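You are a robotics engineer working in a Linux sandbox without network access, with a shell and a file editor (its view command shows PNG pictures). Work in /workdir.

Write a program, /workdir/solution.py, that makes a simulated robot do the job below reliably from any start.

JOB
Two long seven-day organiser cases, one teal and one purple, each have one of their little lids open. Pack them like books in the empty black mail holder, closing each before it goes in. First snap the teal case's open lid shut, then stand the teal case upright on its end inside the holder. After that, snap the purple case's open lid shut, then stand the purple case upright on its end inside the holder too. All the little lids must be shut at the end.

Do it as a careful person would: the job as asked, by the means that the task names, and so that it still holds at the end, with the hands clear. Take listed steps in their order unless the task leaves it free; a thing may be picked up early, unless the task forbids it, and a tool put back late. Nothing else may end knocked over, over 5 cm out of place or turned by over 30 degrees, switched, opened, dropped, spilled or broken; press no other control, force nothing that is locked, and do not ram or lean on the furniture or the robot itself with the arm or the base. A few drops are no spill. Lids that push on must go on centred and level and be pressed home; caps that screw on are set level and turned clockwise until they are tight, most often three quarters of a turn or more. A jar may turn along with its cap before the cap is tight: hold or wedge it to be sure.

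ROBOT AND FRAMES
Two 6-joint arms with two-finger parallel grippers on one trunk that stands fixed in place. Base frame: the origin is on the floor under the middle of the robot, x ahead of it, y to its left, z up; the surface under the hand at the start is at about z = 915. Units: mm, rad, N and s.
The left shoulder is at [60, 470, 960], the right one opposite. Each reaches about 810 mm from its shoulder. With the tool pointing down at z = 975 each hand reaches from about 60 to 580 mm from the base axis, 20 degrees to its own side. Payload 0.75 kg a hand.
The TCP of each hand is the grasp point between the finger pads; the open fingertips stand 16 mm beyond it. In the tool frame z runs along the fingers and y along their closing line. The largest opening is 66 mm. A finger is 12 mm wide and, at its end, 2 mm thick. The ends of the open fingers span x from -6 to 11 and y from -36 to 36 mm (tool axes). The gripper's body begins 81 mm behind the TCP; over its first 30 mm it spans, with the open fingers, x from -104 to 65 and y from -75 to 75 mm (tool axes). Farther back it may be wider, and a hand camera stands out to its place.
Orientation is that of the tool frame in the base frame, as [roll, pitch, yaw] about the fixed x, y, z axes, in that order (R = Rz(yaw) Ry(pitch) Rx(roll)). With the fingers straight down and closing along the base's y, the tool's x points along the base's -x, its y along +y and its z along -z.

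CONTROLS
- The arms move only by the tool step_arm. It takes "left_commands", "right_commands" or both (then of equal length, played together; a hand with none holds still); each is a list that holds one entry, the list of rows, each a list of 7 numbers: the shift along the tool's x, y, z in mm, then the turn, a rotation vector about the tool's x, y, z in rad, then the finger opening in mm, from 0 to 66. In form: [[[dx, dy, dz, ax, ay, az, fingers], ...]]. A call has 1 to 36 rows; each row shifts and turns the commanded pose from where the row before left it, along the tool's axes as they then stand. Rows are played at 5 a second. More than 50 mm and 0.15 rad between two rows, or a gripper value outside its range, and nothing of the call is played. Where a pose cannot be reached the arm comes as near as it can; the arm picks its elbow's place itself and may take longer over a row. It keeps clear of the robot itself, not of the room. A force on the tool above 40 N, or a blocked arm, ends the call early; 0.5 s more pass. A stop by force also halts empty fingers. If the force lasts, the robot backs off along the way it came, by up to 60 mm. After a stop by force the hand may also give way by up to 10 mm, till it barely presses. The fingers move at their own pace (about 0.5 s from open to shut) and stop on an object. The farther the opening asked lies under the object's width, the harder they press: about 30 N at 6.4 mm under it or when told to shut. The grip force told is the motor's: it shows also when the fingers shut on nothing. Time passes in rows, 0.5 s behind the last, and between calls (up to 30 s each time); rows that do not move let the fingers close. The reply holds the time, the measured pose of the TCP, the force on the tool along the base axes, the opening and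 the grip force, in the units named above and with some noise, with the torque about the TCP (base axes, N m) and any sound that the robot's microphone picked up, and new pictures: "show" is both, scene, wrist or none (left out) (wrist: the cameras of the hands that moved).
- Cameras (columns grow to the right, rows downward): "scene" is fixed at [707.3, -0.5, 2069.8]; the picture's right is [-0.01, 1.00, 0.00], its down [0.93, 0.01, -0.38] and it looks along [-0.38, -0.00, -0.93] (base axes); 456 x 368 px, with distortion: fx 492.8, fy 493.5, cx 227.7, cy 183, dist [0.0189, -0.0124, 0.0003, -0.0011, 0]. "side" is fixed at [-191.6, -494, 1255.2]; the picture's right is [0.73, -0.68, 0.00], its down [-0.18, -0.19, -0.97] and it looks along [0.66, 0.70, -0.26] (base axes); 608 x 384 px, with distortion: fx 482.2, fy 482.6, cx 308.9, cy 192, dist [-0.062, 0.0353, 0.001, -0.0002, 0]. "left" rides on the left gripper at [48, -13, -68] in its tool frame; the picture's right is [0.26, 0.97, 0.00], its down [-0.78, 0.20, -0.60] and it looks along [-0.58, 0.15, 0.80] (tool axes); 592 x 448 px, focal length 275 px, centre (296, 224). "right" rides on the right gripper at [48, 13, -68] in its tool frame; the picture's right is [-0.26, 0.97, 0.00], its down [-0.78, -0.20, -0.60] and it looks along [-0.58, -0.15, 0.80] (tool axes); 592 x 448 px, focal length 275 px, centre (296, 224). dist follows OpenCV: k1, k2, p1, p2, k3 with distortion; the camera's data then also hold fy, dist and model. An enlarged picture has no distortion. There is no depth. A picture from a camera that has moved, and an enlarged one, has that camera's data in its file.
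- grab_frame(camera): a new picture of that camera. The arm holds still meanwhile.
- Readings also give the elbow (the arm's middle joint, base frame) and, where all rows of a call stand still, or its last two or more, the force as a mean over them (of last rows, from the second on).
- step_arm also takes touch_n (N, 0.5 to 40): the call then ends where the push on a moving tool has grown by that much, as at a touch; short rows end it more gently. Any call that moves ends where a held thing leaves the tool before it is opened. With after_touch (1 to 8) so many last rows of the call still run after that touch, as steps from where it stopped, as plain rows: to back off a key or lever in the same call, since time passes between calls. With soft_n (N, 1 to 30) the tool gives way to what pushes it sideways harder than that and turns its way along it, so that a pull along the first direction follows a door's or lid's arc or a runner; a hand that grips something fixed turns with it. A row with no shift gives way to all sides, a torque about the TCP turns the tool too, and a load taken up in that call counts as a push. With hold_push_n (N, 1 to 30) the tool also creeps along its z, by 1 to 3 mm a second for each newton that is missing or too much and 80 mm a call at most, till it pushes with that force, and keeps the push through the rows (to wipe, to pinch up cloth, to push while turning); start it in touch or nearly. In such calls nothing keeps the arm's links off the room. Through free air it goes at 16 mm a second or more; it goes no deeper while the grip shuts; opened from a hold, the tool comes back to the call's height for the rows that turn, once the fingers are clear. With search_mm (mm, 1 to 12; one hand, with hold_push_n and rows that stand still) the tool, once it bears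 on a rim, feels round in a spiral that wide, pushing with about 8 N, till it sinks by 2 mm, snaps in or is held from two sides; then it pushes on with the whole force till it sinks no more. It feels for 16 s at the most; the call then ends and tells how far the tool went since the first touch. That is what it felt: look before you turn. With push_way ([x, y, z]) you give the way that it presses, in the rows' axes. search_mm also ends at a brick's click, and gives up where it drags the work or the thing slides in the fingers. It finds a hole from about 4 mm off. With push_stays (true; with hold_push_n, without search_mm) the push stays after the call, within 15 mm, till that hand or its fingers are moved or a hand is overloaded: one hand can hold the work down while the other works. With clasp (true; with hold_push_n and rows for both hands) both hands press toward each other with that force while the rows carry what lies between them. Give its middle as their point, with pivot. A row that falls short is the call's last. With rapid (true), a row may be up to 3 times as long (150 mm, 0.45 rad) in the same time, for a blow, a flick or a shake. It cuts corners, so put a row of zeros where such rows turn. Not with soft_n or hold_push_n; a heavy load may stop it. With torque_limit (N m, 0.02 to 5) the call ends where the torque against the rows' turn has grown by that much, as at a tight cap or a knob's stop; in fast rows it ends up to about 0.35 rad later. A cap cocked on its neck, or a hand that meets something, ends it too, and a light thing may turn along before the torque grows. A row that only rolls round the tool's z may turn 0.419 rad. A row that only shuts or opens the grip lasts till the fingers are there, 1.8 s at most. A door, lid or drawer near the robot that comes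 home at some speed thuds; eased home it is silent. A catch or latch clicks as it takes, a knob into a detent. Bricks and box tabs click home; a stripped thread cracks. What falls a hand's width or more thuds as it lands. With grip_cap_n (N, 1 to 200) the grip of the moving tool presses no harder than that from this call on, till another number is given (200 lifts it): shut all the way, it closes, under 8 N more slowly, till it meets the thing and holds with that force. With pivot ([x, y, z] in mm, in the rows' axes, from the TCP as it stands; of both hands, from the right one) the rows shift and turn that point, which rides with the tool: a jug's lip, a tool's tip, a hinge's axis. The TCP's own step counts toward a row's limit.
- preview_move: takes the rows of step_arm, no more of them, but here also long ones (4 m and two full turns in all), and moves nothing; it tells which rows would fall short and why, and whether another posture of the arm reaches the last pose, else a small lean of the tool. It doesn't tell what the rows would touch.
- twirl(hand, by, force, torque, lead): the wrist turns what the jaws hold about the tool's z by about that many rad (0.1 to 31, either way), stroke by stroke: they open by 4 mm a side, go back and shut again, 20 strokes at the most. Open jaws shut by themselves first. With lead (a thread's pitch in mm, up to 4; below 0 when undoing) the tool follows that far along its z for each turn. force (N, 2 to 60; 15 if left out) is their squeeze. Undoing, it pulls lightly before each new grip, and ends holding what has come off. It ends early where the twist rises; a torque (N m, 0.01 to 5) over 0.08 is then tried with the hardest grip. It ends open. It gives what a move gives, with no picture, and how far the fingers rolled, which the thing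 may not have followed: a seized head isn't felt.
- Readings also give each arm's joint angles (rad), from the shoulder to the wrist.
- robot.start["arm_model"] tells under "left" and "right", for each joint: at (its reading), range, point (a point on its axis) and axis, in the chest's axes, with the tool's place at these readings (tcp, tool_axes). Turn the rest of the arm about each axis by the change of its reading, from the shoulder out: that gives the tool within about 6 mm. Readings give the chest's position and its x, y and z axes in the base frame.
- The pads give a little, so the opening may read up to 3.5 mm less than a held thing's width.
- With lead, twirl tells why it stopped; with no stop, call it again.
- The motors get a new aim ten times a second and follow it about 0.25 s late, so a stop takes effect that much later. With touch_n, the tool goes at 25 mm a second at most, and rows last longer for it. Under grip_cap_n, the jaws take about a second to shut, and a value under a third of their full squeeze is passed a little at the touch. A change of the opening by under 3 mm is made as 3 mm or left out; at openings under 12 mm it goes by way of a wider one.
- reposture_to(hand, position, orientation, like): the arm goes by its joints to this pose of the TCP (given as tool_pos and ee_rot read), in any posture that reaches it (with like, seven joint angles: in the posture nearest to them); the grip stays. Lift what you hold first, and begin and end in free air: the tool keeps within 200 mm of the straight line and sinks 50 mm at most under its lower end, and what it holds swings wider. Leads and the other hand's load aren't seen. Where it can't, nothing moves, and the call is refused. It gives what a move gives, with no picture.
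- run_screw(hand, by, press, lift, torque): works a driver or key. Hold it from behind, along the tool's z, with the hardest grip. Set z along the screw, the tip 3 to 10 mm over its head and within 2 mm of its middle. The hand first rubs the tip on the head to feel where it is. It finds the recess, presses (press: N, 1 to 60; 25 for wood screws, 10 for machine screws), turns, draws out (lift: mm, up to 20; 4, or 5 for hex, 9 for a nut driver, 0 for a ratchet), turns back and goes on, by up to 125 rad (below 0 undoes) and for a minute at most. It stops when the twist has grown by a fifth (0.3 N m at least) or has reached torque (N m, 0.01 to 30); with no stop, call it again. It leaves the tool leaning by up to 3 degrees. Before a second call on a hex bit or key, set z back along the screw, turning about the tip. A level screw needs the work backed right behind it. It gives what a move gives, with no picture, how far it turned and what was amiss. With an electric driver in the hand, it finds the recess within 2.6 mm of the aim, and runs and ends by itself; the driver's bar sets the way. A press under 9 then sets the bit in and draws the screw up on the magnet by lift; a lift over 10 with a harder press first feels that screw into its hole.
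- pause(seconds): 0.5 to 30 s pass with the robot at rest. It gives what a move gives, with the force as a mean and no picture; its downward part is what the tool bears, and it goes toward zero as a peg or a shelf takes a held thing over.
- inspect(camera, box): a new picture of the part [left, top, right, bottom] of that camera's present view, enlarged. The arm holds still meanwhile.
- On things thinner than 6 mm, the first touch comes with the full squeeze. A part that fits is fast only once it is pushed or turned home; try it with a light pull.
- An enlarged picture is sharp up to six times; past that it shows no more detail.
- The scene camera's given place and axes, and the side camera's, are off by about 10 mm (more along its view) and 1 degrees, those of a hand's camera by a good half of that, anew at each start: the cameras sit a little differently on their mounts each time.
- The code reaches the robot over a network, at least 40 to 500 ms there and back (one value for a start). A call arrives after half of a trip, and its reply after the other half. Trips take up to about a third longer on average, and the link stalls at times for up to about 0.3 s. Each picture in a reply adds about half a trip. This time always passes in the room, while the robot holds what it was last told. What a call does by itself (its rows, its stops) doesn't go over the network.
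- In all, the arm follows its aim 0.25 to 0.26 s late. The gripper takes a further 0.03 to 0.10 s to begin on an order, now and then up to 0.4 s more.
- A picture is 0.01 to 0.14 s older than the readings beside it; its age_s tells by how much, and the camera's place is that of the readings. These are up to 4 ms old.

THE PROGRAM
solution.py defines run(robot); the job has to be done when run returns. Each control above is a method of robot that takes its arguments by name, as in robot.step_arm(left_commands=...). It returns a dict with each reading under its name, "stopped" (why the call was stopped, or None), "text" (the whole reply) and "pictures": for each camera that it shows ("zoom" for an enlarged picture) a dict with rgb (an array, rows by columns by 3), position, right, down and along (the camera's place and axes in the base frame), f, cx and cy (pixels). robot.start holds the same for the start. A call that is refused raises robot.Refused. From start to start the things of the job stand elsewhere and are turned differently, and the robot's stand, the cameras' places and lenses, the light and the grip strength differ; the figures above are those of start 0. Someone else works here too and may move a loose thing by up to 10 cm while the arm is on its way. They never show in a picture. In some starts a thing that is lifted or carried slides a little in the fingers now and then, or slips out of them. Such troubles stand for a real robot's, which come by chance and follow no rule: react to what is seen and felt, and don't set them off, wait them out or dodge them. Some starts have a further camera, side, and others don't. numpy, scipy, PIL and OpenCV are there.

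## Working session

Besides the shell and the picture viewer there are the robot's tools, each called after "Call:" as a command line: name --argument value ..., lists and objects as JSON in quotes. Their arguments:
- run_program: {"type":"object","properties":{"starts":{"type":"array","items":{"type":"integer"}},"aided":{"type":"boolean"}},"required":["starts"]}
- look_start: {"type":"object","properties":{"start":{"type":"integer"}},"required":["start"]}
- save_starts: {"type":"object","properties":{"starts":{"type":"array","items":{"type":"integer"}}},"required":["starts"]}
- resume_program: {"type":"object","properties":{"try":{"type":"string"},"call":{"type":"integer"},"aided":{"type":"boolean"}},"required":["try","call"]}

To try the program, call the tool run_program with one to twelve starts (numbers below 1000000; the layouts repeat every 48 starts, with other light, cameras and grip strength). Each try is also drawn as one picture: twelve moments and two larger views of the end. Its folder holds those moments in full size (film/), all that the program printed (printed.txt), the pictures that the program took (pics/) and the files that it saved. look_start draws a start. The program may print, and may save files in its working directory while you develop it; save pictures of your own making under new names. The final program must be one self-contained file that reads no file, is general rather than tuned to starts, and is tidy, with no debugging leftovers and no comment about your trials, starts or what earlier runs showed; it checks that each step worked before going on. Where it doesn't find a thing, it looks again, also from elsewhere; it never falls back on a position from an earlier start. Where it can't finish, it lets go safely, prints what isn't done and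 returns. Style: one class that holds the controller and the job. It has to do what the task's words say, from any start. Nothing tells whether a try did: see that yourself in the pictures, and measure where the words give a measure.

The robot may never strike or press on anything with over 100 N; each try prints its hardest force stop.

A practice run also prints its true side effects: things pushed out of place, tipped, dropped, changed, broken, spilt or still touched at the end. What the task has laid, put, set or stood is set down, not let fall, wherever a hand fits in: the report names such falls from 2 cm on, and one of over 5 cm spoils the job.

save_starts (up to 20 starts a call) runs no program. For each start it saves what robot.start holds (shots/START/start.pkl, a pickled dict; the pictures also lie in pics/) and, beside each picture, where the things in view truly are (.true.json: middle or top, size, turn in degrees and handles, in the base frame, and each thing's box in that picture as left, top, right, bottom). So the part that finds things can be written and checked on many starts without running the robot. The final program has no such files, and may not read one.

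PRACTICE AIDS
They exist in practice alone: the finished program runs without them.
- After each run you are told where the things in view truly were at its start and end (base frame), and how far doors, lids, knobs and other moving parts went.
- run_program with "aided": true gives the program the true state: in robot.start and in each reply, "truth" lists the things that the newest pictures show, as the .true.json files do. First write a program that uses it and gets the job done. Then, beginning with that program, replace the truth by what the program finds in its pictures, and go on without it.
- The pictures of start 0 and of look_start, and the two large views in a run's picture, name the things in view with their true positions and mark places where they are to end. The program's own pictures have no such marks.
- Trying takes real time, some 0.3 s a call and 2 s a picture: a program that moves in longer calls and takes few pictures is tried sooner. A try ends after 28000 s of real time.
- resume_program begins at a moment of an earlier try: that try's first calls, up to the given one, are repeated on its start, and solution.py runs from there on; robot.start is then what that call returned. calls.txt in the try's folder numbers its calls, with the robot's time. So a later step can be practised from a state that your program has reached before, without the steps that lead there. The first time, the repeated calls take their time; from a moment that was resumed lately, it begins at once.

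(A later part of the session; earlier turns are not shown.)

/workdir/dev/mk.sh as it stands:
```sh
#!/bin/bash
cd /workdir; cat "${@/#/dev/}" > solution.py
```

```bash
cd /workdir; ls; wc -l src/*.py; cat src/mk.sh; ls dev; ls -d */ | head -50
```

```text
dev
pics
runs
shots
solution.py
src
start0
  270 src/geometry.py
  467 src/job.py
  351 src/planning.py
  392 src/vision.py
 1480 total
#!/bin/bash
# mk.sh [trace]
cd /workdir; cat src/geometry.py src/vision.py src/planning.py src/job.py > solution.py
for x in "$@"; do cat dev/$x.py >> solution.py; done
python -c "compile(open('solution.py').read(),'s','exec')"
a.txt
b.txt
calls.py
cams.pkl
col.py
dbg.py
exp1.py
exp2.py
exp3.py
f1.py
f2.py
f3.py
fric.py
harness.py
harness2.py
kin.py
layouts.pkl
layouts.py
m1.png
m2.png
m3.png
mk.sh
mock.py
mockall.sh
mont.py
p1.py
p2.py
p2a.txt
p2b.txt
p3.py
p4.py
rect.py
replay.py
skewfit.py
sub.py
summ.py
summ2.py
t10.py
t11.py
t12.py
t13.py
t2.py
t3.py
t4.py
t5.py
t6.py
t7.py
t8.py
t9.py
t_kin.py
tr.sh
trace.py
truth.py
v1.py
v2.py
v3.pkl
v3.py
v3.txt
v4.py
v5.py
vis.py
dev/
pics/
runs/
shots/
src/
start0/
```

```bash
cd /workdir; cat src/geometry.py
```

```text
"""Shut the open lid of the teal and of the purple pill case and stand both in the mail holder.

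Lengths are in mm, angles in rad, poses are 4x4 matrices in the robot's base frame.
A case's frame has x along it (Sunday to Saturday), y towards the hinges and z up from its underside.
The holder's frame has x along it, y towards its back plate and z up from the counter.
"""
from itertools import product
from types import SimpleNamespace as Record

import cv2
import numpy as np
from scipy.sparse.csgraph import dijkstra
from scipy.spatial.transform import Rotation

DEG = np.pi / 180
COUNTER_Z = 915.0
COLOURS = ("teal", "purple")


# ---------------------------------------------------------------- poses and boxes

def turn(axis, angle):
    """Rotation matrices about the x, y or z axis (0, 1, 2)."""
    angle = np.asarray(angle, float)
    i, j = (axis + 1) % 3, (axis + 2) % 3
    R = np.zeros(angle.shape + (3, 3))
    R[..., axis, axis] = 1
    R[..., i, i] = R[..., j, j] = np.cos(angle)
    R[..., j, i] = np.sin(angle)
    R[..., i, j] = -np.sin(angle)
    return R


def pose(R=np.eye(3), p=(0, 0, 0)):
    R, p = np.asarray(R, float), np.asarray(p, float)
    T = np.zeros(np.broadcast_shapes(R.shape[:-2], p.shape[:-1]) + (4, 4))
    T[..., :3, :3], T[..., :3, 3], T[..., 3, 3] = R, p, 1
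    return T


def shift(x=0, y=0, z=0):
    return pose(p=np.stack(np.broadcast_arrays(x, y, z), -1))


def inv(T):
    R = T[..., :3, :3].swapaxes(-1, -2)
    return pose(R, -(R @ T[..., :3, 3:])[..., 0])


def apply(T, X):
    X = np.asarray(X, float)
    origin = T[..., :3, 3] if X.ndim == 1 else T[..., None, :3, 3]
    return X @ T[..., :3, :3].swapaxes(-1, -2) + origin


def twist(A, B):
    """The shift and the turn, along the base axes, that lead from pose A to pose B."""
    return np.r_[B[:3, 3] - A[:3, 3], Rotation.from_matrix(B[:3, :3] @ A[:3, :3].T).as_rotvec()]


def nudge(T, d):
    return pose(Rotation.from_rotvec(d[..., 3:]).as_matrix() @ T[:3, :3], T[:3, 3] + d[..., :3])


def size_of(d):
    """A twist's size in mm; its turn counts as at the end of a case."""
    return max(np.linalg.norm(d[:3]), 120 * np.linalg.norm(d[3:]))


def grid(*axes):
    """All combinations of the given values, as one array for each axis."""
    return [a.ravel() for a in np.meshgrid(*axes, indexing="ij")]


def box(lo, hi, T=np.eye(4)):
    """A box as (pose of its middle, half sizes)."""
    lo, hi = np.array(lo, float), np.array(hi, float)
    return T @ pose(p=(lo + hi) / 2), (hi - lo) / 2


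def moved(T, boxes):
    return [(T @ B, half) for B, half in boxes]


def gaps(P, radius, boxes):
    """The least distance between the boxes and each set of balls (P: ..., balls, 3)."""
    X = np.ascontiguousarray(np.moveaxis(P, -1, 0), np.float32)
    flat = X.reshape(3, -1)
    best = np.full(flat.shape[1], np.inf, np.float32)
    for T, half in boxes:
        B = inv(T).astype(np.float32)
        d = np.abs(B[:3, :3] @ flat + B[:3, 3:]) - half.astype(np.float32)[:, None]
        depth = np.minimum(np.maximum(np.maximum(d[0], d[1]), d[2]), 0)
        d = np.square(np.maximum(d, 0))
        best = np.minimum(best, np.sqrt(d[0] + d[1] + d[2]) + depth)
    return (best.reshape(P.shape[:-1]) - radius).min(-1)


# ---------------------------------------------------------------- the things of the job

CASE_END, LID_PITCH, LIDS = 119.0, 34.0, 7
AJAR = 4.5 * DEG     # a lid that rests on its catch
CASE_SECTION = np.array([(22, 0), (22, 28), (-25, 39), (-30, 39), (-30, 26), (-22, 0)], float)
CASE_POINTS = np.array([(x, y, z) for x in np.linspace(-CASE_END, CASE_END, 17) for y, z in CASE_SECTION])
HOLDER_END, HOLDER_SIDE, WALL, RIM, PLATE, FLOOR = 100.0, 40.0, 3.0, 110.0, 250.0, 4.0


def title(name):
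    return "the holder" if name == "holder" else f"the {name} case"


def rest_of(T):
    """What is left of a pose on the counter without its place and heading."""
    return pose(turn(2, -np.arctan2(T[1, 0], T[0, 0])) @ T[:3, :3], (0, 0, T[2, 3] - COUNTER_Z))


def lid_frame(i, angle=0.0):
    """Origin on the hinge of lid i; the lid extends along -y."""
    return pose(turn(0, -angle), (LID_PITCH * (i - 3), 22, 27))


def case_boxes(lids):
    """The body, then each lid and its tab; lids maps the open lids to their angles."""
    boxes = [box((-CASE_END, -22, 0), (CASE_END, 22, 26))]
    for i in range(LIDS):
        F = lid_frame(i, lids.get(i, 0.0))
        boxes += [box((-16.4, -52, -1), (16.4, 0, 1), F), box((-7, -51.8, 1), (7, -46.8, 12), F)]
    return boxes


def case_solid(T, lids=()):
    """A case's rough shape, as an obstacle."""
    boxes = [box((-CASE_END, -30, 0), (CASE_END, 22, 28)), box((-109, -30, 28), (109, -25, 39))]
    return moved(T, boxes + [box((-17, -52, -1), (17, 0, 12), lid_frame(i, lids[i])) for i in lids])


def holder_solid(T=np.eye(4)):
    """The pocket, taken as filled, and the back plate."""
    x, y = HOLDER_END, HOLDER_SIDE
    return [box((-x, -y, 0), (x, y - WALL, RIM), T), box((-x, y - WALL, 0), (x, y, PLATE), T)]


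def holder_walls(T, thick=WALL):
    x, y = HOLDER_END - WALL, HOLDER_SIDE - WALL
    return [box((-x - thick, -y - thick, 0), (x + thick, -y, RIM), T),
            box((-x - thick, -y, 0), (-x, y, RIM), T), box((x, -y, 0), (x + thick, y, RIM), T),
            box((-HOLDER_END, y, 0), (HOLDER_END, y + thick, PLATE), T)]


# The workplace, in the frame of the holder where it is first seen, at the counter's corner.
COUNTER_FROM, COUNTER_TO = (-112, -700), (378, 33)
KEEP_OUT = [box((378, -700, -400), (900, 120, 900)),     # the fridge
            box((-25, -900, 425), (400, -330, 900)),     # the wall cabinet
            box((0, -700, 0), (380, -340, 150)),         # tubes and bottles
            box((235, -450, 0), (380, -235, 190))]       # tall jars
ROBOT_STAND = [box((-400, -700, 700), (210, 700, 865)), box((-190, -40, 860), (-110, 40, 2000))]
UNSEEN = [box((-900, -900, 700), (300, -600, 2000)), box((-900, 720, 700), (300, 900, 2000)),
          box((-900, -900, 700), (-300, 900, 2000))]     # beside and behind the robot


def on_counter(P, margins=(0, 0, 0, 0)):
    """Whether points (x, y) of the workplace lie over the counter, so far inside its edges."""
    return (P > np.add(COUNTER_FROM, margins[:2])).all(-1) & (P < np.subtract(COUNTER_TO, margins[2:])).all(-1)


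# ---------------------------------------------------------------- the arms

SHOULDER = {"left": np.array([60.0, 470, 960]), "right": np.array([60.0, -470, 960])}
MIRROR = {"left": np.array([-1.0, 1, 1, -1, 1, -1]), "right": np.ones(6)}
UPPER, CRANK, FORE, HAND = 300.0, 60.0, 300.0, 199.7
JOINT_MIN = np.array([-3.054, -1.815, 0.5, -3.054, 0.2, -3.054])   # clear of the stretched elbow and wrist
JOINT_MAX = np.array([3.054, 1.222, 2.9, 3.054, 2.199, 3.054])
WIDE_OPEN = 66.0
FINGERTIP = shift(3, 0, 18)


def forward(side, q):
    """The tool's pose and the corners of the arm (shoulder, crank, elbow, wrist) for joint angles q."""
    a = np.moveaxis(np.asarray(q) * MIRROR[side], -1, 0)
    waist = turn(2, a[0])
    upper, fore = waist @ turn(1, a[1]), waist @ turn(1, a[1] + a[2])
    crank = SHOULDER[side] + UPPER * upper[..., 2]
    elbow = crank + CRANK * upper[..., 0]
    wrist = elbow + FORE * fore[..., 2]
    R = fore @ turn(2, a[3]) @ turn(1, a[4]) @ turn(2, a[5])
    return pose(R, wrist + HAND * R[..., 2]), (SHOULDER[side], crank, elbow, wrist)


def inverse(side, T):
    """Joint angles for tool poses, with the elbow up and the wrist bent forward; nan if out of reach."""
    upper, crank = np.hypot(UPPER, CRANK), np.arctan2(CRANK, UPPER)
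    w = T[..., :3, 3] - HAND * T[..., :3, 2] - SHOULDER[side]
    d = np.linalg.norm(w, axis=-1)
    d = np.where((d > 60) & (d < upper + FORE), d, np.nan)
    waist = np.arctan2(w[..., 1], w[..., 0])
    lift = np.arccos(w[..., 2] / d) - np.arccos((upper ** 2 + d ** 2 - FORE ** 2) / (2 * upper * d)) - crank
    bend = np.pi - np.arccos((upper ** 2 + FORE ** 2 - d ** 2) / (2 * upper * FORE)) + crank
    M = (turn(2, waist) @ turn(1, lift + bend)).swapaxes(-1, -2) @ T[..., :3, :3]
    wrist = (np.arctan2(M[..., 1, 2], M[..., 0, 2]), np.arccos(np.clip(M[..., 2, 2], -1, 1)),
             np.arctan2(M[..., 2, 1], -M[..., 2, 0]))
    return np.stack([waist, lift, bend, *wrist], -1) * MIRROR[side]


def tool_jacobian(side, q):
    """How the tool shifts and turns, along its own axes, as each joint (column) turns."""
    T = forward(side, q + 1e-4 * np.eye(7, 6))[0]
    return np.transpose([twist(np.eye(4), inv(T[6]) @ turned) for turned in T[:6]]) / 1e-4


def leeway(q):
    """How far joint angles stay inside their ranges."""
    return np.nan_to_num(np.minimum(q - JOINT_MIN, JOINT_MAX - q).min(-1), nan=-1)


def finger_balls(opening):
    """Both fingers as balls (x, y, z, radius) in the tool frame."""
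    balls = []
    for z in (16, 10, 4, -3, -11, -20, -30, -42, -55, -68):
        x0, x1 = np.interp(z, (-75, -52, 18), (-22, -27, -3)), np.interp(z, (-75, -45, 18), (26, 33, 9))
        y0, y1 = np.interp(z, (-55, 18), (6, 0)), np.interp(z, (-45, 18), (28, 2.5))
        r = max(2, (y1 - y0) / 2)
        for x, s in product(np.linspace(x0 + 0.8 * r, x1 - 0.8 * r, 3), (-1, 1)):
            balls.append((x, s * (opening + y0 + y1) / 2, z, r))
    return np.array(balls)


def palm_balls(side):
    """The gripper's rail, camera, motor, bracket and wrist as balls in the tool frame."""
    lens = 13 if side == "right" else -13
    balls = [(x, y, -87, 15) for x in (-11, 15) for y in np.linspace(-66, 66, 7)]
    balls += [(52 + x, lens + y, -78, 11) for x in (-4, 4) for y in (-4, 4)] + [(40, lens, -87, 14)]
    balls += [(x, 0, -117, 25) for x in (-20, -2)]
    balls += [(x, y, z, 17) for x, z in ((-55, -118), (-77, -120), (-100, -112)) for y in (-11, 11)]
    return np.array(balls + [(0, 0, z, 33) for z in (-150, -175, -200)], float)


def link_balls(corners):
    """The centres and radii of balls along the upper arm and the forearm."""
    shoulder, crank, elbow, wrist = (c[..., None, :] for c in corners)
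    t = np.linspace(0, 1, 13)[:, None]
    centres = np.concatenate([shoulder + t[2::2] * (crank - shoulder), elbow + t * (wrist - elbow)], -2)
    return centres, np.r_[np.full(6, 33.0), np.interp(t[:, 0], (0, 0.25, 0.55, 0.75), (38, 24, 24, 31))]


def arm_balls(side, q, opening, skew):
    """The centres and radii of balls that fill the arm and its hand, for joint angles q."""
    T, corners = forward(side, q)
    hand = np.vstack([finger_balls(opening), palm_balls(side)])
    links, radii = link_balls(corners)
    return np.concatenate([apply(T @ skew, hand[:, :3]), links], -2), np.r_[hand[:, 3], radii]


def arm_solid(side, q):
    """An arm's rough shape, as an obstacle."""
    T, (shoulder, crank, elbow, wrist) = forward(side, q)
    boxes = [box((-115, -80, -230), (65, 80, 20), T), box(shoulder - (100, 100, 100), shoulder + (100, 100, 40))]
    for a, b in ((shoulder, crank), (elbow, wrist)):
        R = Rotation.align_vectors(b - a, (0, 0, 1))[0].as_matrix()
        boxes.append(box((-40, -40, -40), (40, 40, 340), pose(R, a)))
    return boxes


def gaps_to_own_arm(P, radius, corners):
    """The least distance between balls at the hand and the arm's base, upper arm and forearm."""
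    shoulder, crank, elbow, wrist = (c[..., None, :] for c in corners)
    least = np.linalg.norm(P - shoulder + (0, 0, 40), axis=-1) - 110
    for a, b, r in ((shoulder, crank, 35), (elbow, wrist, 28)):
        t = np.clip(((P - a) * (b - a)).sum(-1, keepdims=True) / 300 ** 2, 0, 1)
        least = np.minimum(least, np.linalg.norm(P - a - t * (b - a), axis=-1) - r)
    return (least - radius).min(-1)
```

```bash
cd /workdir; cat src/job.py
```

```text
# ---------------------------------------------------------------- the job

class Packer:
    """Drives the robot through the job. A step that doesn't go as planned raises RuntimeError."""

    def __init__(self, robot):
        self.robot, self.now = robot, robot.start
        views = {name: make_view(picture) for name, picture in robot.start["pictures"].items()}
        self.cameras = {name: views[name] for name in ("scene", "side") if name in views}
        self.belief = blank_belief()
        for name, view in self.cameras.items():
            assume(self.belief, name, view.T, (8, 8, 8, 0.7, 0.7, 0.7))
        self.arms = [Record(side=side, skew=np.eye(4), jacobian=np.zeros((6, 6)), opening=WIDE_OPEN, avoid=[],
                            home=None, seen_at=None, trail=[]) for side in SHOULDER]
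        for arm in self.arms:
            assume(self.belief, arm.side, np.eye(4), (3, 3, 3, 1.5, 1.5, 4))
            assume(self.belief, arm.side + " lens", inv(self.reading(arm)) @ views[arm.side].T, (4, 4, 5, 0.4, 0.4, 0.4))
        self.lids = {}         # the things found so far, each with its open lids
        self.packed = []       # the cases that stand in the holder
        self.held = None       # the case in the fingers: its colour, the arm, the grasp and the plan
        self.corner = None     # where the holder first stood, once it has been moved
        self.slots = None      # the places along the holder for the first case, with their costs
        self.aim = None        # the pose that a hand last went for
        self.shunned = []      # such poses that led to a setback
        self.update(robot.start)

    # ------------------------------------------------------------ where things are

    def update(self, reply):
        """Take in a reply's readings."""
        self.now = reply
        for arm in self.arms:
            before, arm.jacobian = arm.jacobian, tool_jacobian(arm.side, self.joints(arm))
            carry_over(self.belief, arm.side, arm.jacobian - before)
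        self.believe(self.belief)

    def reading(self, arm):
        R = Rotation.from_euler("xyz", self.now[arm.side + "_ee_rot"]).as_matrix()
        return pose(R, self.now[arm.side + "_tool_pos"])

    def joints(self, arm):
        return np.delete(self.now[arm.side + "_joint angles"], 2)

    def width(self, arm):
        return self.now[arm.side + "_width"]

    def hand(self, arm):
        return self.reading(arm) @ arm.skew

    def reading_for(self, arm, T):
        """What the readings will be when the real hand is at T."""
        q = joints_for(arm, T)
        change = tool_jacobian(arm.side, q) - arm.jacobian if np.isfinite(q).all() else np.zeros((6, 6))
        return T @ inv(nudge(arm.skew, change @ self.belief.offsets[arm.side + " joints"]))

    def other(self, arm):
        return self.arms[arm is self.arms[0]]

    def chain(self, name):
        if self.held and name == self.held.colour:
            return [self.reading(self.held.arm), self.held.arm.side, name, inv(self.held.grasp)]
        return ["holder", name] if name in self.packed else [name]

    def where(self, name):
        return chained(self.belief, self.chain(name))

    def grasp(self):
        """The hand in the held case's frame."""
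        return inv(self.where(self.held.colour)) @ self.hand(self.held.arm)

    def shape(self, name):
        T = self.where(name)
        return holder_walls(T) if name == "holder" else case_solid(T, self.lids[name])

    def world(self, without=None):
        """The obstacles, as planning needs them."""
        H = self.where("holder")
        room = H if self.corner is None else self.corner
        cases = [colour for colour in COLOURS if colour != without and colour in self.lids]
        return Record(H=H, room=room, holder=holder_solid(H), fixed=moved(room, KEEP_OUT) + ROBOT_STAND,
                      counter=box((*COUNTER_FROM, -400), (*COUNTER_TO, 0), room), shunned=self.shunned,
                      standing=[b for colour in cases if colour in self.packed for b in self.shape(colour)],
                      lying=[b for colour in cases if colour not in self.packed for b in self.shape(colour)])

    # ------------------------------------------------------------ looking

    def believe(self, belief):
        self.belief = belief
        for arm in self.arms:
            arm.skew = belief.pose[arm.side]

    def wide_shots(self, margin=70):
        """Pictures of the fixed cameras, enlarged round the things found, each with the chain to its camera."""
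        corners = np.array(list(product((-1, 1), repeat=3)))
        points = [apply(T, corners * half) for name in self.lids for T, half in self.shape(name)]
        shots = []
        for camera, whole in self.cameras.items():
            X = apply(inv(self.belief.pose[camera]), np.vstack(points))
            u, rim = project(whole, X), margin * whole.K[0, 0] / X[:, 2].mean()
            half = min(((np.ptp(u, axis=0) + 2 * rim) / whole.size).max(), 1) * whole.size / 2
            middle = np.clip((u.min(0) + u.max(0)) / 2, half, whole.size - half)
            part = np.r_[middle - half, middle + half].round().astype(int).tolist()
            view = make_view(self.robot.inspect(camera=camera, box=part)["pictures"]["zoom"])
            shots.append((view, [camera, inv(whole.T) @ view.T]))
        return shots

    def whole_shots(self):
        return [(make_view(self.robot.grab_frame(camera=camera)["pictures"][camera]), [camera])
                for camera in self.cameras]

    def hand_shot(self, arm):
        view = make_view(self.robot.grab_frame(camera=arm.side)["pictures"][arm.side])
        return view, [self.reading(arm), arm.side, arm.side + " lens"]

    def sights(self, shots, names):
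        balls = [arm_balls(arm.side, self.joints(arm), self.width(arm), arm.skew) for arm in self.arms]
        centres, radii = map(np.concatenate, zip(*balls))
        sights = []
        for (view, eye), name in product(shots, names):
            others, T = [b for other in self.lids if other != name for b in self.shape(other)], chained(self.belief, eye)
            if T[2, 3] < COUNTER_Z + 10:
                others.append(self.world().counter)
            sights.append(Record(name=name, lids=self.lids.get(name, {}), view=view, eye=eye, thing=self.chain(name),
                                 depth=depth_map(view, T, centres, radii, others)))
        return sights

    def finger_sight(self, arm, shot):
        view, eye = shot
        return Record(name="fingers", opening=self.width(arm), view=view, eye=eye, thing=eye[:2],
                      depth=np.full(view.im.shape[:2], 1e4, np.float32))

    def calibrate(self, arm):
        """Find out how the hand's camera sits on its mount, from its view of the fingers."""
        sights = []
        for opening in (35, WIDE_OPEN):
            self.grip(arm, opening)
            sights.append(self.finger_sight(arm, self.hand_shot(arm)))
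        self.believe(adjusted(self.belief, sights, (8, 5, 3)))

    def find(self, name, shots):
        """Search the whole counter for a thing."""
        def beside_cases(H):
            return np.all([on_counter((inv(H) @ self.where(colour))[:, :2, 3], (0, 0, 0, 70)) for colour in COLOURS], 0)

        sights = self.sights(shots, [name])
        if name == "holder":
            possible = beside_cases if self.corner is None else None
            places = likely_places(self.belief, sights, [np.eye(4)], self.where(COLOURS[1])[:2, 3], 450, 5, possible)
        else:
            places = likely_places(self.belief, sights, [np.eye(4)], (350, 0), 500, 3)
        score, belief, lids = identify(self.belief, sights, places, 30 * ON_COUNTER)
        if score < 15:
            raise RuntimeError(f"{title(name)} is not to be seen")
        self.believe(belief)
        self.lids[name] = {**dict.fromkeys(self.lids.get(name, ()), AJAR), **lids}

    def has_moved(self, name, shots):
        """Whether a thing on the counter is now better seen somewhere else; if so, it is believed to be there."""
        sights, here = self.sights(shots, [name]), self.where(name)
        places = likely_places(self.belief, sights, [rest_of(here)], here[:2, 3], 140, 2)
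        fits = sum(rough_fit(sight, inv(chained(self.belief, sight.eye)) @ np.array([here] + places)) for sight in sights)
        best = twist(here, places[0])
        if fits[1] < fits[0] + 0.05 or np.linalg.norm(best[:2]) < 9 and abs(np.sin(best[5])) < 0.07:
            return False
        score, belief, lids = identify(self.belief, sights, places, 10 * ON_COUNTER)
        if score < max(identify(self.belief, sights, [here], 2 * ON_COUNTER)[0], 0) + 40:
            return False
        if name == "holder" and self.corner is None:
            self.corner = here
        self.believe(belief)
        return True

    def look(self, arm=None, wide=True):
        """Bring the belief up to date with the fixed cameras (if wide) and with that of the given arm."""
        if arm and arm.seen_at is None:
            self.calibrate(arm)
        close, shots = [self.hand_shot(arm)] if arm else [], self.wide_shots() if wide else []
        loose = [name for name in self.lids if self.chain(name) == [name]]
        displaced = [name for name in loose if wide and self.has_moved(name, shots)]
        for name in loose:
            loosen(self.belief, name, ON_COUNTER)
        if arm:
            way = 0 if arm.seen_at is None else min(np.linalg.norm(self.joints(arm) - arm.seen_at), 1)
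            loosen(self.belief, arm.side, np.repeat([1 + 2 * way, 0.7 + way], 3))
            arm.seen_at = self.joints(arm)
        if self.held:
            loosen(self.belief, self.held.colour, (3, 0.5, 3, 0.7, 4, 0.7))
        sights = self.sights(shots + close, self.lids)
        fingers = [self.finger_sight(arm, shot) for shot in close if not self.held]
        self.believe(adjusted(self.belief, sights + fingers))
        if displaced:
            raise RuntimeError(f"{title(displaced[0])} has been moved")
        return {name: [sight for sight in sights if sight.name == name] for name in self.lids}

    def confirm(self, sights):
        """Make sure that a thing was seen where it is believed to be."""
        if max(support(self.belief, [sight]) for sight in sights) < 10:
            raise RuntimeError(f"{title(sights[0].name)} is not seen where it should be")

    def survey(self):
        """Move both arms out of the way and find the things that are not yet packed."""
        if "holder" not in self.lids:
            shots = self.whole_shots()
            for colour in COLOURS:
                self.find(colour, shots)
            self.find("holder", self.wide_shots(300))
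        for arm in self.arms:
            self.park(arm)
        for arm in self.arms:
            arm.avoid = arm_solid(self.other(arm).side, self.other(arm).home)
        shots = self.wide_shots(150) if len(self.lids) == 3 else self.whole_shots()
        self.has_moved("holder", shots)
        for colour in COLOURS:
            if colour not in self.packed:
                self.find(colour, shots)
        if not self.packed and self.corner is None:
            self.find("holder", shots)

    # ------------------------------------------------------------ moving

    def play(self, arm, poses, step=12, **options):
        """Move the hand through the given poses, at most 'step' mm a row; the reply's text."""
        here, rows = self.reading(arm), []
        for goal in poses:
            d = twist(here, self.reading_for(arm, goal))
            count = int(max(np.linalg.norm(d[:3]), 280 * np.linalg.norm(d[3:])) / step) + 1
            for T in nudge(here, d * np.arange(1, count + 1)[:, None] / count):
                rows.append([*twist(np.eye(4), inv(here) @ T).tolist(), float(arm.opening)])
                here = T
        arm.trail.append(self.hand(arm))
        text = ""
        for first in range(0, len(rows), 36):
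            self.update(self.robot.step_arm(**{arm.side + "_commands": [rows[first:first + 36]]}, **options))
            text += self.now["text"]
            if self.held and self.width(self.held.arm) < 20:
                colour, self.held = self.held.colour, None
                del self.lids[colour]
                raise RuntimeError(f"{title(colour)} has slipped out of the fingers")
            if self.now["stopped"] or "out of reach" in text:
                raise RuntimeError(self.now["stopped"] or f"the {arm.side} arm fell short")
        return text

    def move(self, arm, T, within=2.0, step=12):
        """Move the hand straight to T; make up for what the soft joints fall short, doubly for those that stick."""
        aim = T
        for attempt in range(7):
            before = self.joints(arm)
            self.play(arm, np.array([aim, aim]), step)
            miss = size_of(twist(self.hand(arm), T))
            if miss < within + max(attempt - 1, 0):
                return
            goal, q = joints_for(arm, T), self.joints(arm)
            extra = np.clip(goal - q, -0.008, 0.008) * (np.abs(q - before) < 0.0015)
            aim = forward(arm.side, goal + extra)[0] @ arm.skew if np.isfinite(goal).all() else T
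        raise RuntimeError(f"the {arm.side} hand is held up")

    def grip(self, arm, opening):
        arm.opening = opening
        self.play(arm, np.array([self.hand(arm)] * 2))

    def press(self, arm, force):
        """Let the hand sink straight down till it presses with that force; the reply's text."""
        down = -self.hand(arm)[2, :3]
        return self.play(arm, np.array([self.hand(arm)] * 8), hold_push_n=force, push_way=down.tolist())

    def travel(self, arm, goal):
        """Take the arm to a posture, round all obstacles."""
        held = self.held if self.held and self.held.arm is arm else None
        load, world = held and inv(self.grasp()), self.world(held and held.colour)
        mover = Record(**{**vars(arm), "avoid": arm_solid(self.other(arm).side, self.joints(self.other(arm)))})
        way = plan_travel(mover, self.joints(arm), goal, load, world) if leeway(goal) > -0.05 else None
        if way is None:
            raise RuntimeError(f"there is no clear way for the {arm.side} arm")
        for a, b in zip(way, way[1:]):
            q = joint_line(a, b, 25 if held else 32)
            for part in np.array_split(q, len(q) // 12 + 1):
                self.play(arm, forward(arm.side, part)[0] @ mover.skew, 40)
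                arm.trail.clear()

    def reach(self, arm, T):
        self.park(self.other(arm))
        self.aim = T
        self.travel(arm, joints_for(arm, T))
        self.move(arm, T, 4)

    def back_off(self, arm):
        """Take the hand back the way it came since it was last in free air."""
        if not self.held and self.width(arm) > 20:
            self.grip(arm, WIDE_OPEN)
        trail, arm.trail = arm.trail, []
        if trail:
            self.play(arm, np.array(trail[::-1]), 8)
        if not self.held:
            self.grip(arm, WIDE_OPEN)
        arm.trail.clear()

    def park(self, arm):
        if arm.home is None:
            eyes = [self.belief.pose[camera][:3, 3] for camera in self.cameras]
            arm.home = resting_posture(arm, self.joints(arm), eyes, self.world())
        if np.abs(self.joints(arm) - arm.home).max() > 0.15:
            self.travel(arm, arm.home)

    # ------------------------------------------------------------ the steps

    def shut_lid(self, colour):
        """Sweep an open lid forward with the fingertips and press it till it clicks."""
        plan = plan_closing(self.arms, self.where(colour), self.lids[colour], self.world(colour))
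        if plan.risk > TOO_RISKY:
            raise RuntimeError(f"the open lid of {title(colour)} is out of reach")
        arm, lid = plan.arm, min(self.lids[colour])
        self.reach(arm, self.where(colour) @ plan.path[0])
        self.confirm(self.look(arm)[colour])
        self.grip(arm, 0)
        self.move(arm, self.where(colour) @ plan.path[0], 3)
        self.move(arm, self.where(colour) @ plan.path[1])
        self.look(arm, wide=False)
        self.move(arm, self.where(colour) @ plan.path[1])
        heard = self.play(arm, self.where(colour) @ plan.path[2:], 5)
        for force in (9, 13, 18, 24, 30):
            if "click" not in heard:
                heard += self.press(arm, force)
        self.play(arm, np.array([shift(z=45) @ self.hand(arm), self.where(colour) @ plan.path[0]]))
        self.grip(arm, WIDE_OPEN)
        arm.trail.clear()
        self.lids[colour].pop(lid)
        sights = self.look(arm)[colour]
        self.lids[colour] = read_lids(self.belief, sights, (20, 45, 70))
        if "click" not in heard:
            self.lids[colour].setdefault(lid, AJAR)
        if lid in self.lids[colour]:
            raise RuntimeError(f"the lid of {title(colour)} has not snapped shut")

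    def take(self, colour):
        """Pick a case up, in the grasp that suits its way into the holder."""
        world = self.world(colour)
        if not self.packed and self.slots is None:
            self.slots = slot_costs(self.arms, world)
        slots = dict.fromkeys(SLOTS, 0) if self.packed else self.slots
        plan = plan_standing(self.arms, self.where(colour), slots, world)
        if plan.risk > TOO_RISKY:
            raise RuntimeError(f"there is no safe grasp on {title(colour)}")
        arm, plan.slots, plan.start = plan.arm, slots, self.where(colour)
        self.reach(arm, self.where(colour) @ plan.grasp @ shift(z=-55))
        self.confirm(self.look(arm)[colour])
        self.move(arm, self.where(colour) @ plan.grasp @ shift(z=-36))
        self.confirm(self.look(arm, wide=False)[colour])
        self.move(arm, self.where(colour) @ plan.grasp @ shift(z=-32), 1.5)
        self.move(arm, self.where(colour) @ plan.grasp, step=8)
        self.grip(arm, 0)
        if not 42 < self.width(arm) < 56:
            raise RuntimeError(f"the fingers have missed {title(colour)}")
        grasp = inv(self.where(colour)) @ self.hand(arm)
        grasp[1, 3] = plan.grasp[1, 3]
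        self.held = Record(colour=colour, arm=arm, grasp=grasp, plan=plan)
        assume(self.belief, colour, np.eye(4), (2, 1.5, 2, 3, 3, 3))
        arm.trail = [shift(z=50) @ self.hand(arm)]
        self.play(arm, np.array(arm.trail), 8)
        arm.trail.clear()
        self.confirm(self.look(arm)[colour])

    def steer(self, target, within):
        """Bring the held case, by sight, to the pose that target() gives."""
        arm, colour = self.held.arm, self.held.colour
        for _ in range(4):
            self.move(arm, target() @ self.grasp(), 1.5, 8)
            self.confirm(self.look(arm)[colour])
            miss = size_of(twist(self.where(colour), target()))
            if miss < within:
                return
        if miss > 2.5 * within:
            raise RuntimeError(f"{title(colour)} doesn't follow the hand")

    def let_go(self):
        """Set the held case down on what lies just under it, open the fingers and draw them back."""
        arm, colour = self.held.arm, self.held.colour
        self.press(arm, 2)
        T, self.held = self.where(colour), None
        assume(self.belief, colour, T, (4, 4, 2, 2, 2, 3))
        arm.trail = [self.hand(arm) @ shift(z=-50)]
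        self.grip(arm, WIDE_OPEN)
        self.play(arm, arm.trail[0][None], 6)
        arm.trail.clear()

    def lay_down(self, goal):
        """Lay the held case on the counter, at the goal or as near it as its grasp allows."""
        arm, colour, world = self.held.arm, self.held.colour, self.world(self.held.colour)
        places = np.concatenate([[goal], lying_places(world)])
        off = np.abs(places - goal)[:, :3] * (100, 100, 100, 1)
        place = places[(pick_table(arm, places, self.grasp()[None], world)[:, 0] + 0.1 * off.max((1, 2))).argmin()]
        self.reach(arm, shift(z=45) @ place @ self.grasp())
        self.confirm(self.look(arm)[colour])
        self.steer(lambda: shift(z=14) @ place, 4)
        self.let_go()
        assume(self.belief, colour, place, 6 * ON_COUNTER)
        self.confirm(self.look(arm)[colour])

    def way_in(self):
        """The held case's path into the holder, in the holder's frame; None if its grasp allows no safe one."""
        held, world = self.held, self.world(self.held.colour)
        risk, path = placings(held.arm, self.grasp()[None], np.sign(held.plan.path[-1][2, :1]), held.plan.slots, world)
        return inv(world.H) @ path[0] if risk[0] < held.plan.risk + 8 else None

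    def stand(self, path):
        """Lower the held case along its path into the holder and leave it standing there."""
        arm, colour = self.held.arm, self.held.colour
        self.reach(arm, shift(z=15) @ self.where("holder") @ path[0] @ self.grasp())
        seen = self.look(arm)
        self.confirm(seen[colour])
        self.confirm(seen["holder"])
        path = self.way_in()
        if path is None:
            raise RuntimeError(f"{title(colour)} can't go in as it is held")
        for k, within in ((0, 5), (1, None), (2, 5), (3, None), (4, 3)):
            if within:
                self.steer(lambda: self.where("holder") @ path[k], within)
            else:
                self.move(arm, self.where("holder") @ path[k] @ self.grasp(), 3, 8)
        self.let_go()
        assume(self.belief, colour, inv(self.where("holder")) @ self.where(colour), (4, 4, 2, 3, 3, 3))
        self.packed.append(colour)
        self.confirm(self.look(arm)[colour])

    def advance(self, colour):
        """Take the next step with a case."""
        if self.held:
            plan = self.held.plan
            path = None if plan.path is None else self.way_in()
            if path is not None:
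                self.stand(path)
            else:
                self.lay_down(plan.start if plan.goal is None else plan.goal)
        elif self.lids[colour]:
            self.shut_lid(colour)
        else:
            self.take(colour)

    def run(self):
        setbacks, unsure = 0, True
        for _ in range(40):
            try:
                if unsure:
                    for arm in self.arms:
                        if arm.trail:
                            self.back_off(arm)
                    if not self.held:
                        self.survey()
                    unsure = False
                left = [colour for colour in COLOURS if colour not in self.packed]
                if not left:
                    break
                self.advance(left[0])
            except (RuntimeError, self.robot.Refused) as trouble:
                print("setback:", trouble)
                if self.aim is not None:
                    self.shunned.append(self.aim)
                setbacks, unsure, self.aim = setbacks + 1, True, None
                if setbacks > 4:
                    break
        for arm in self.arms:
            self.park(arm)


def run(robot):
    Packer(robot).run()
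```

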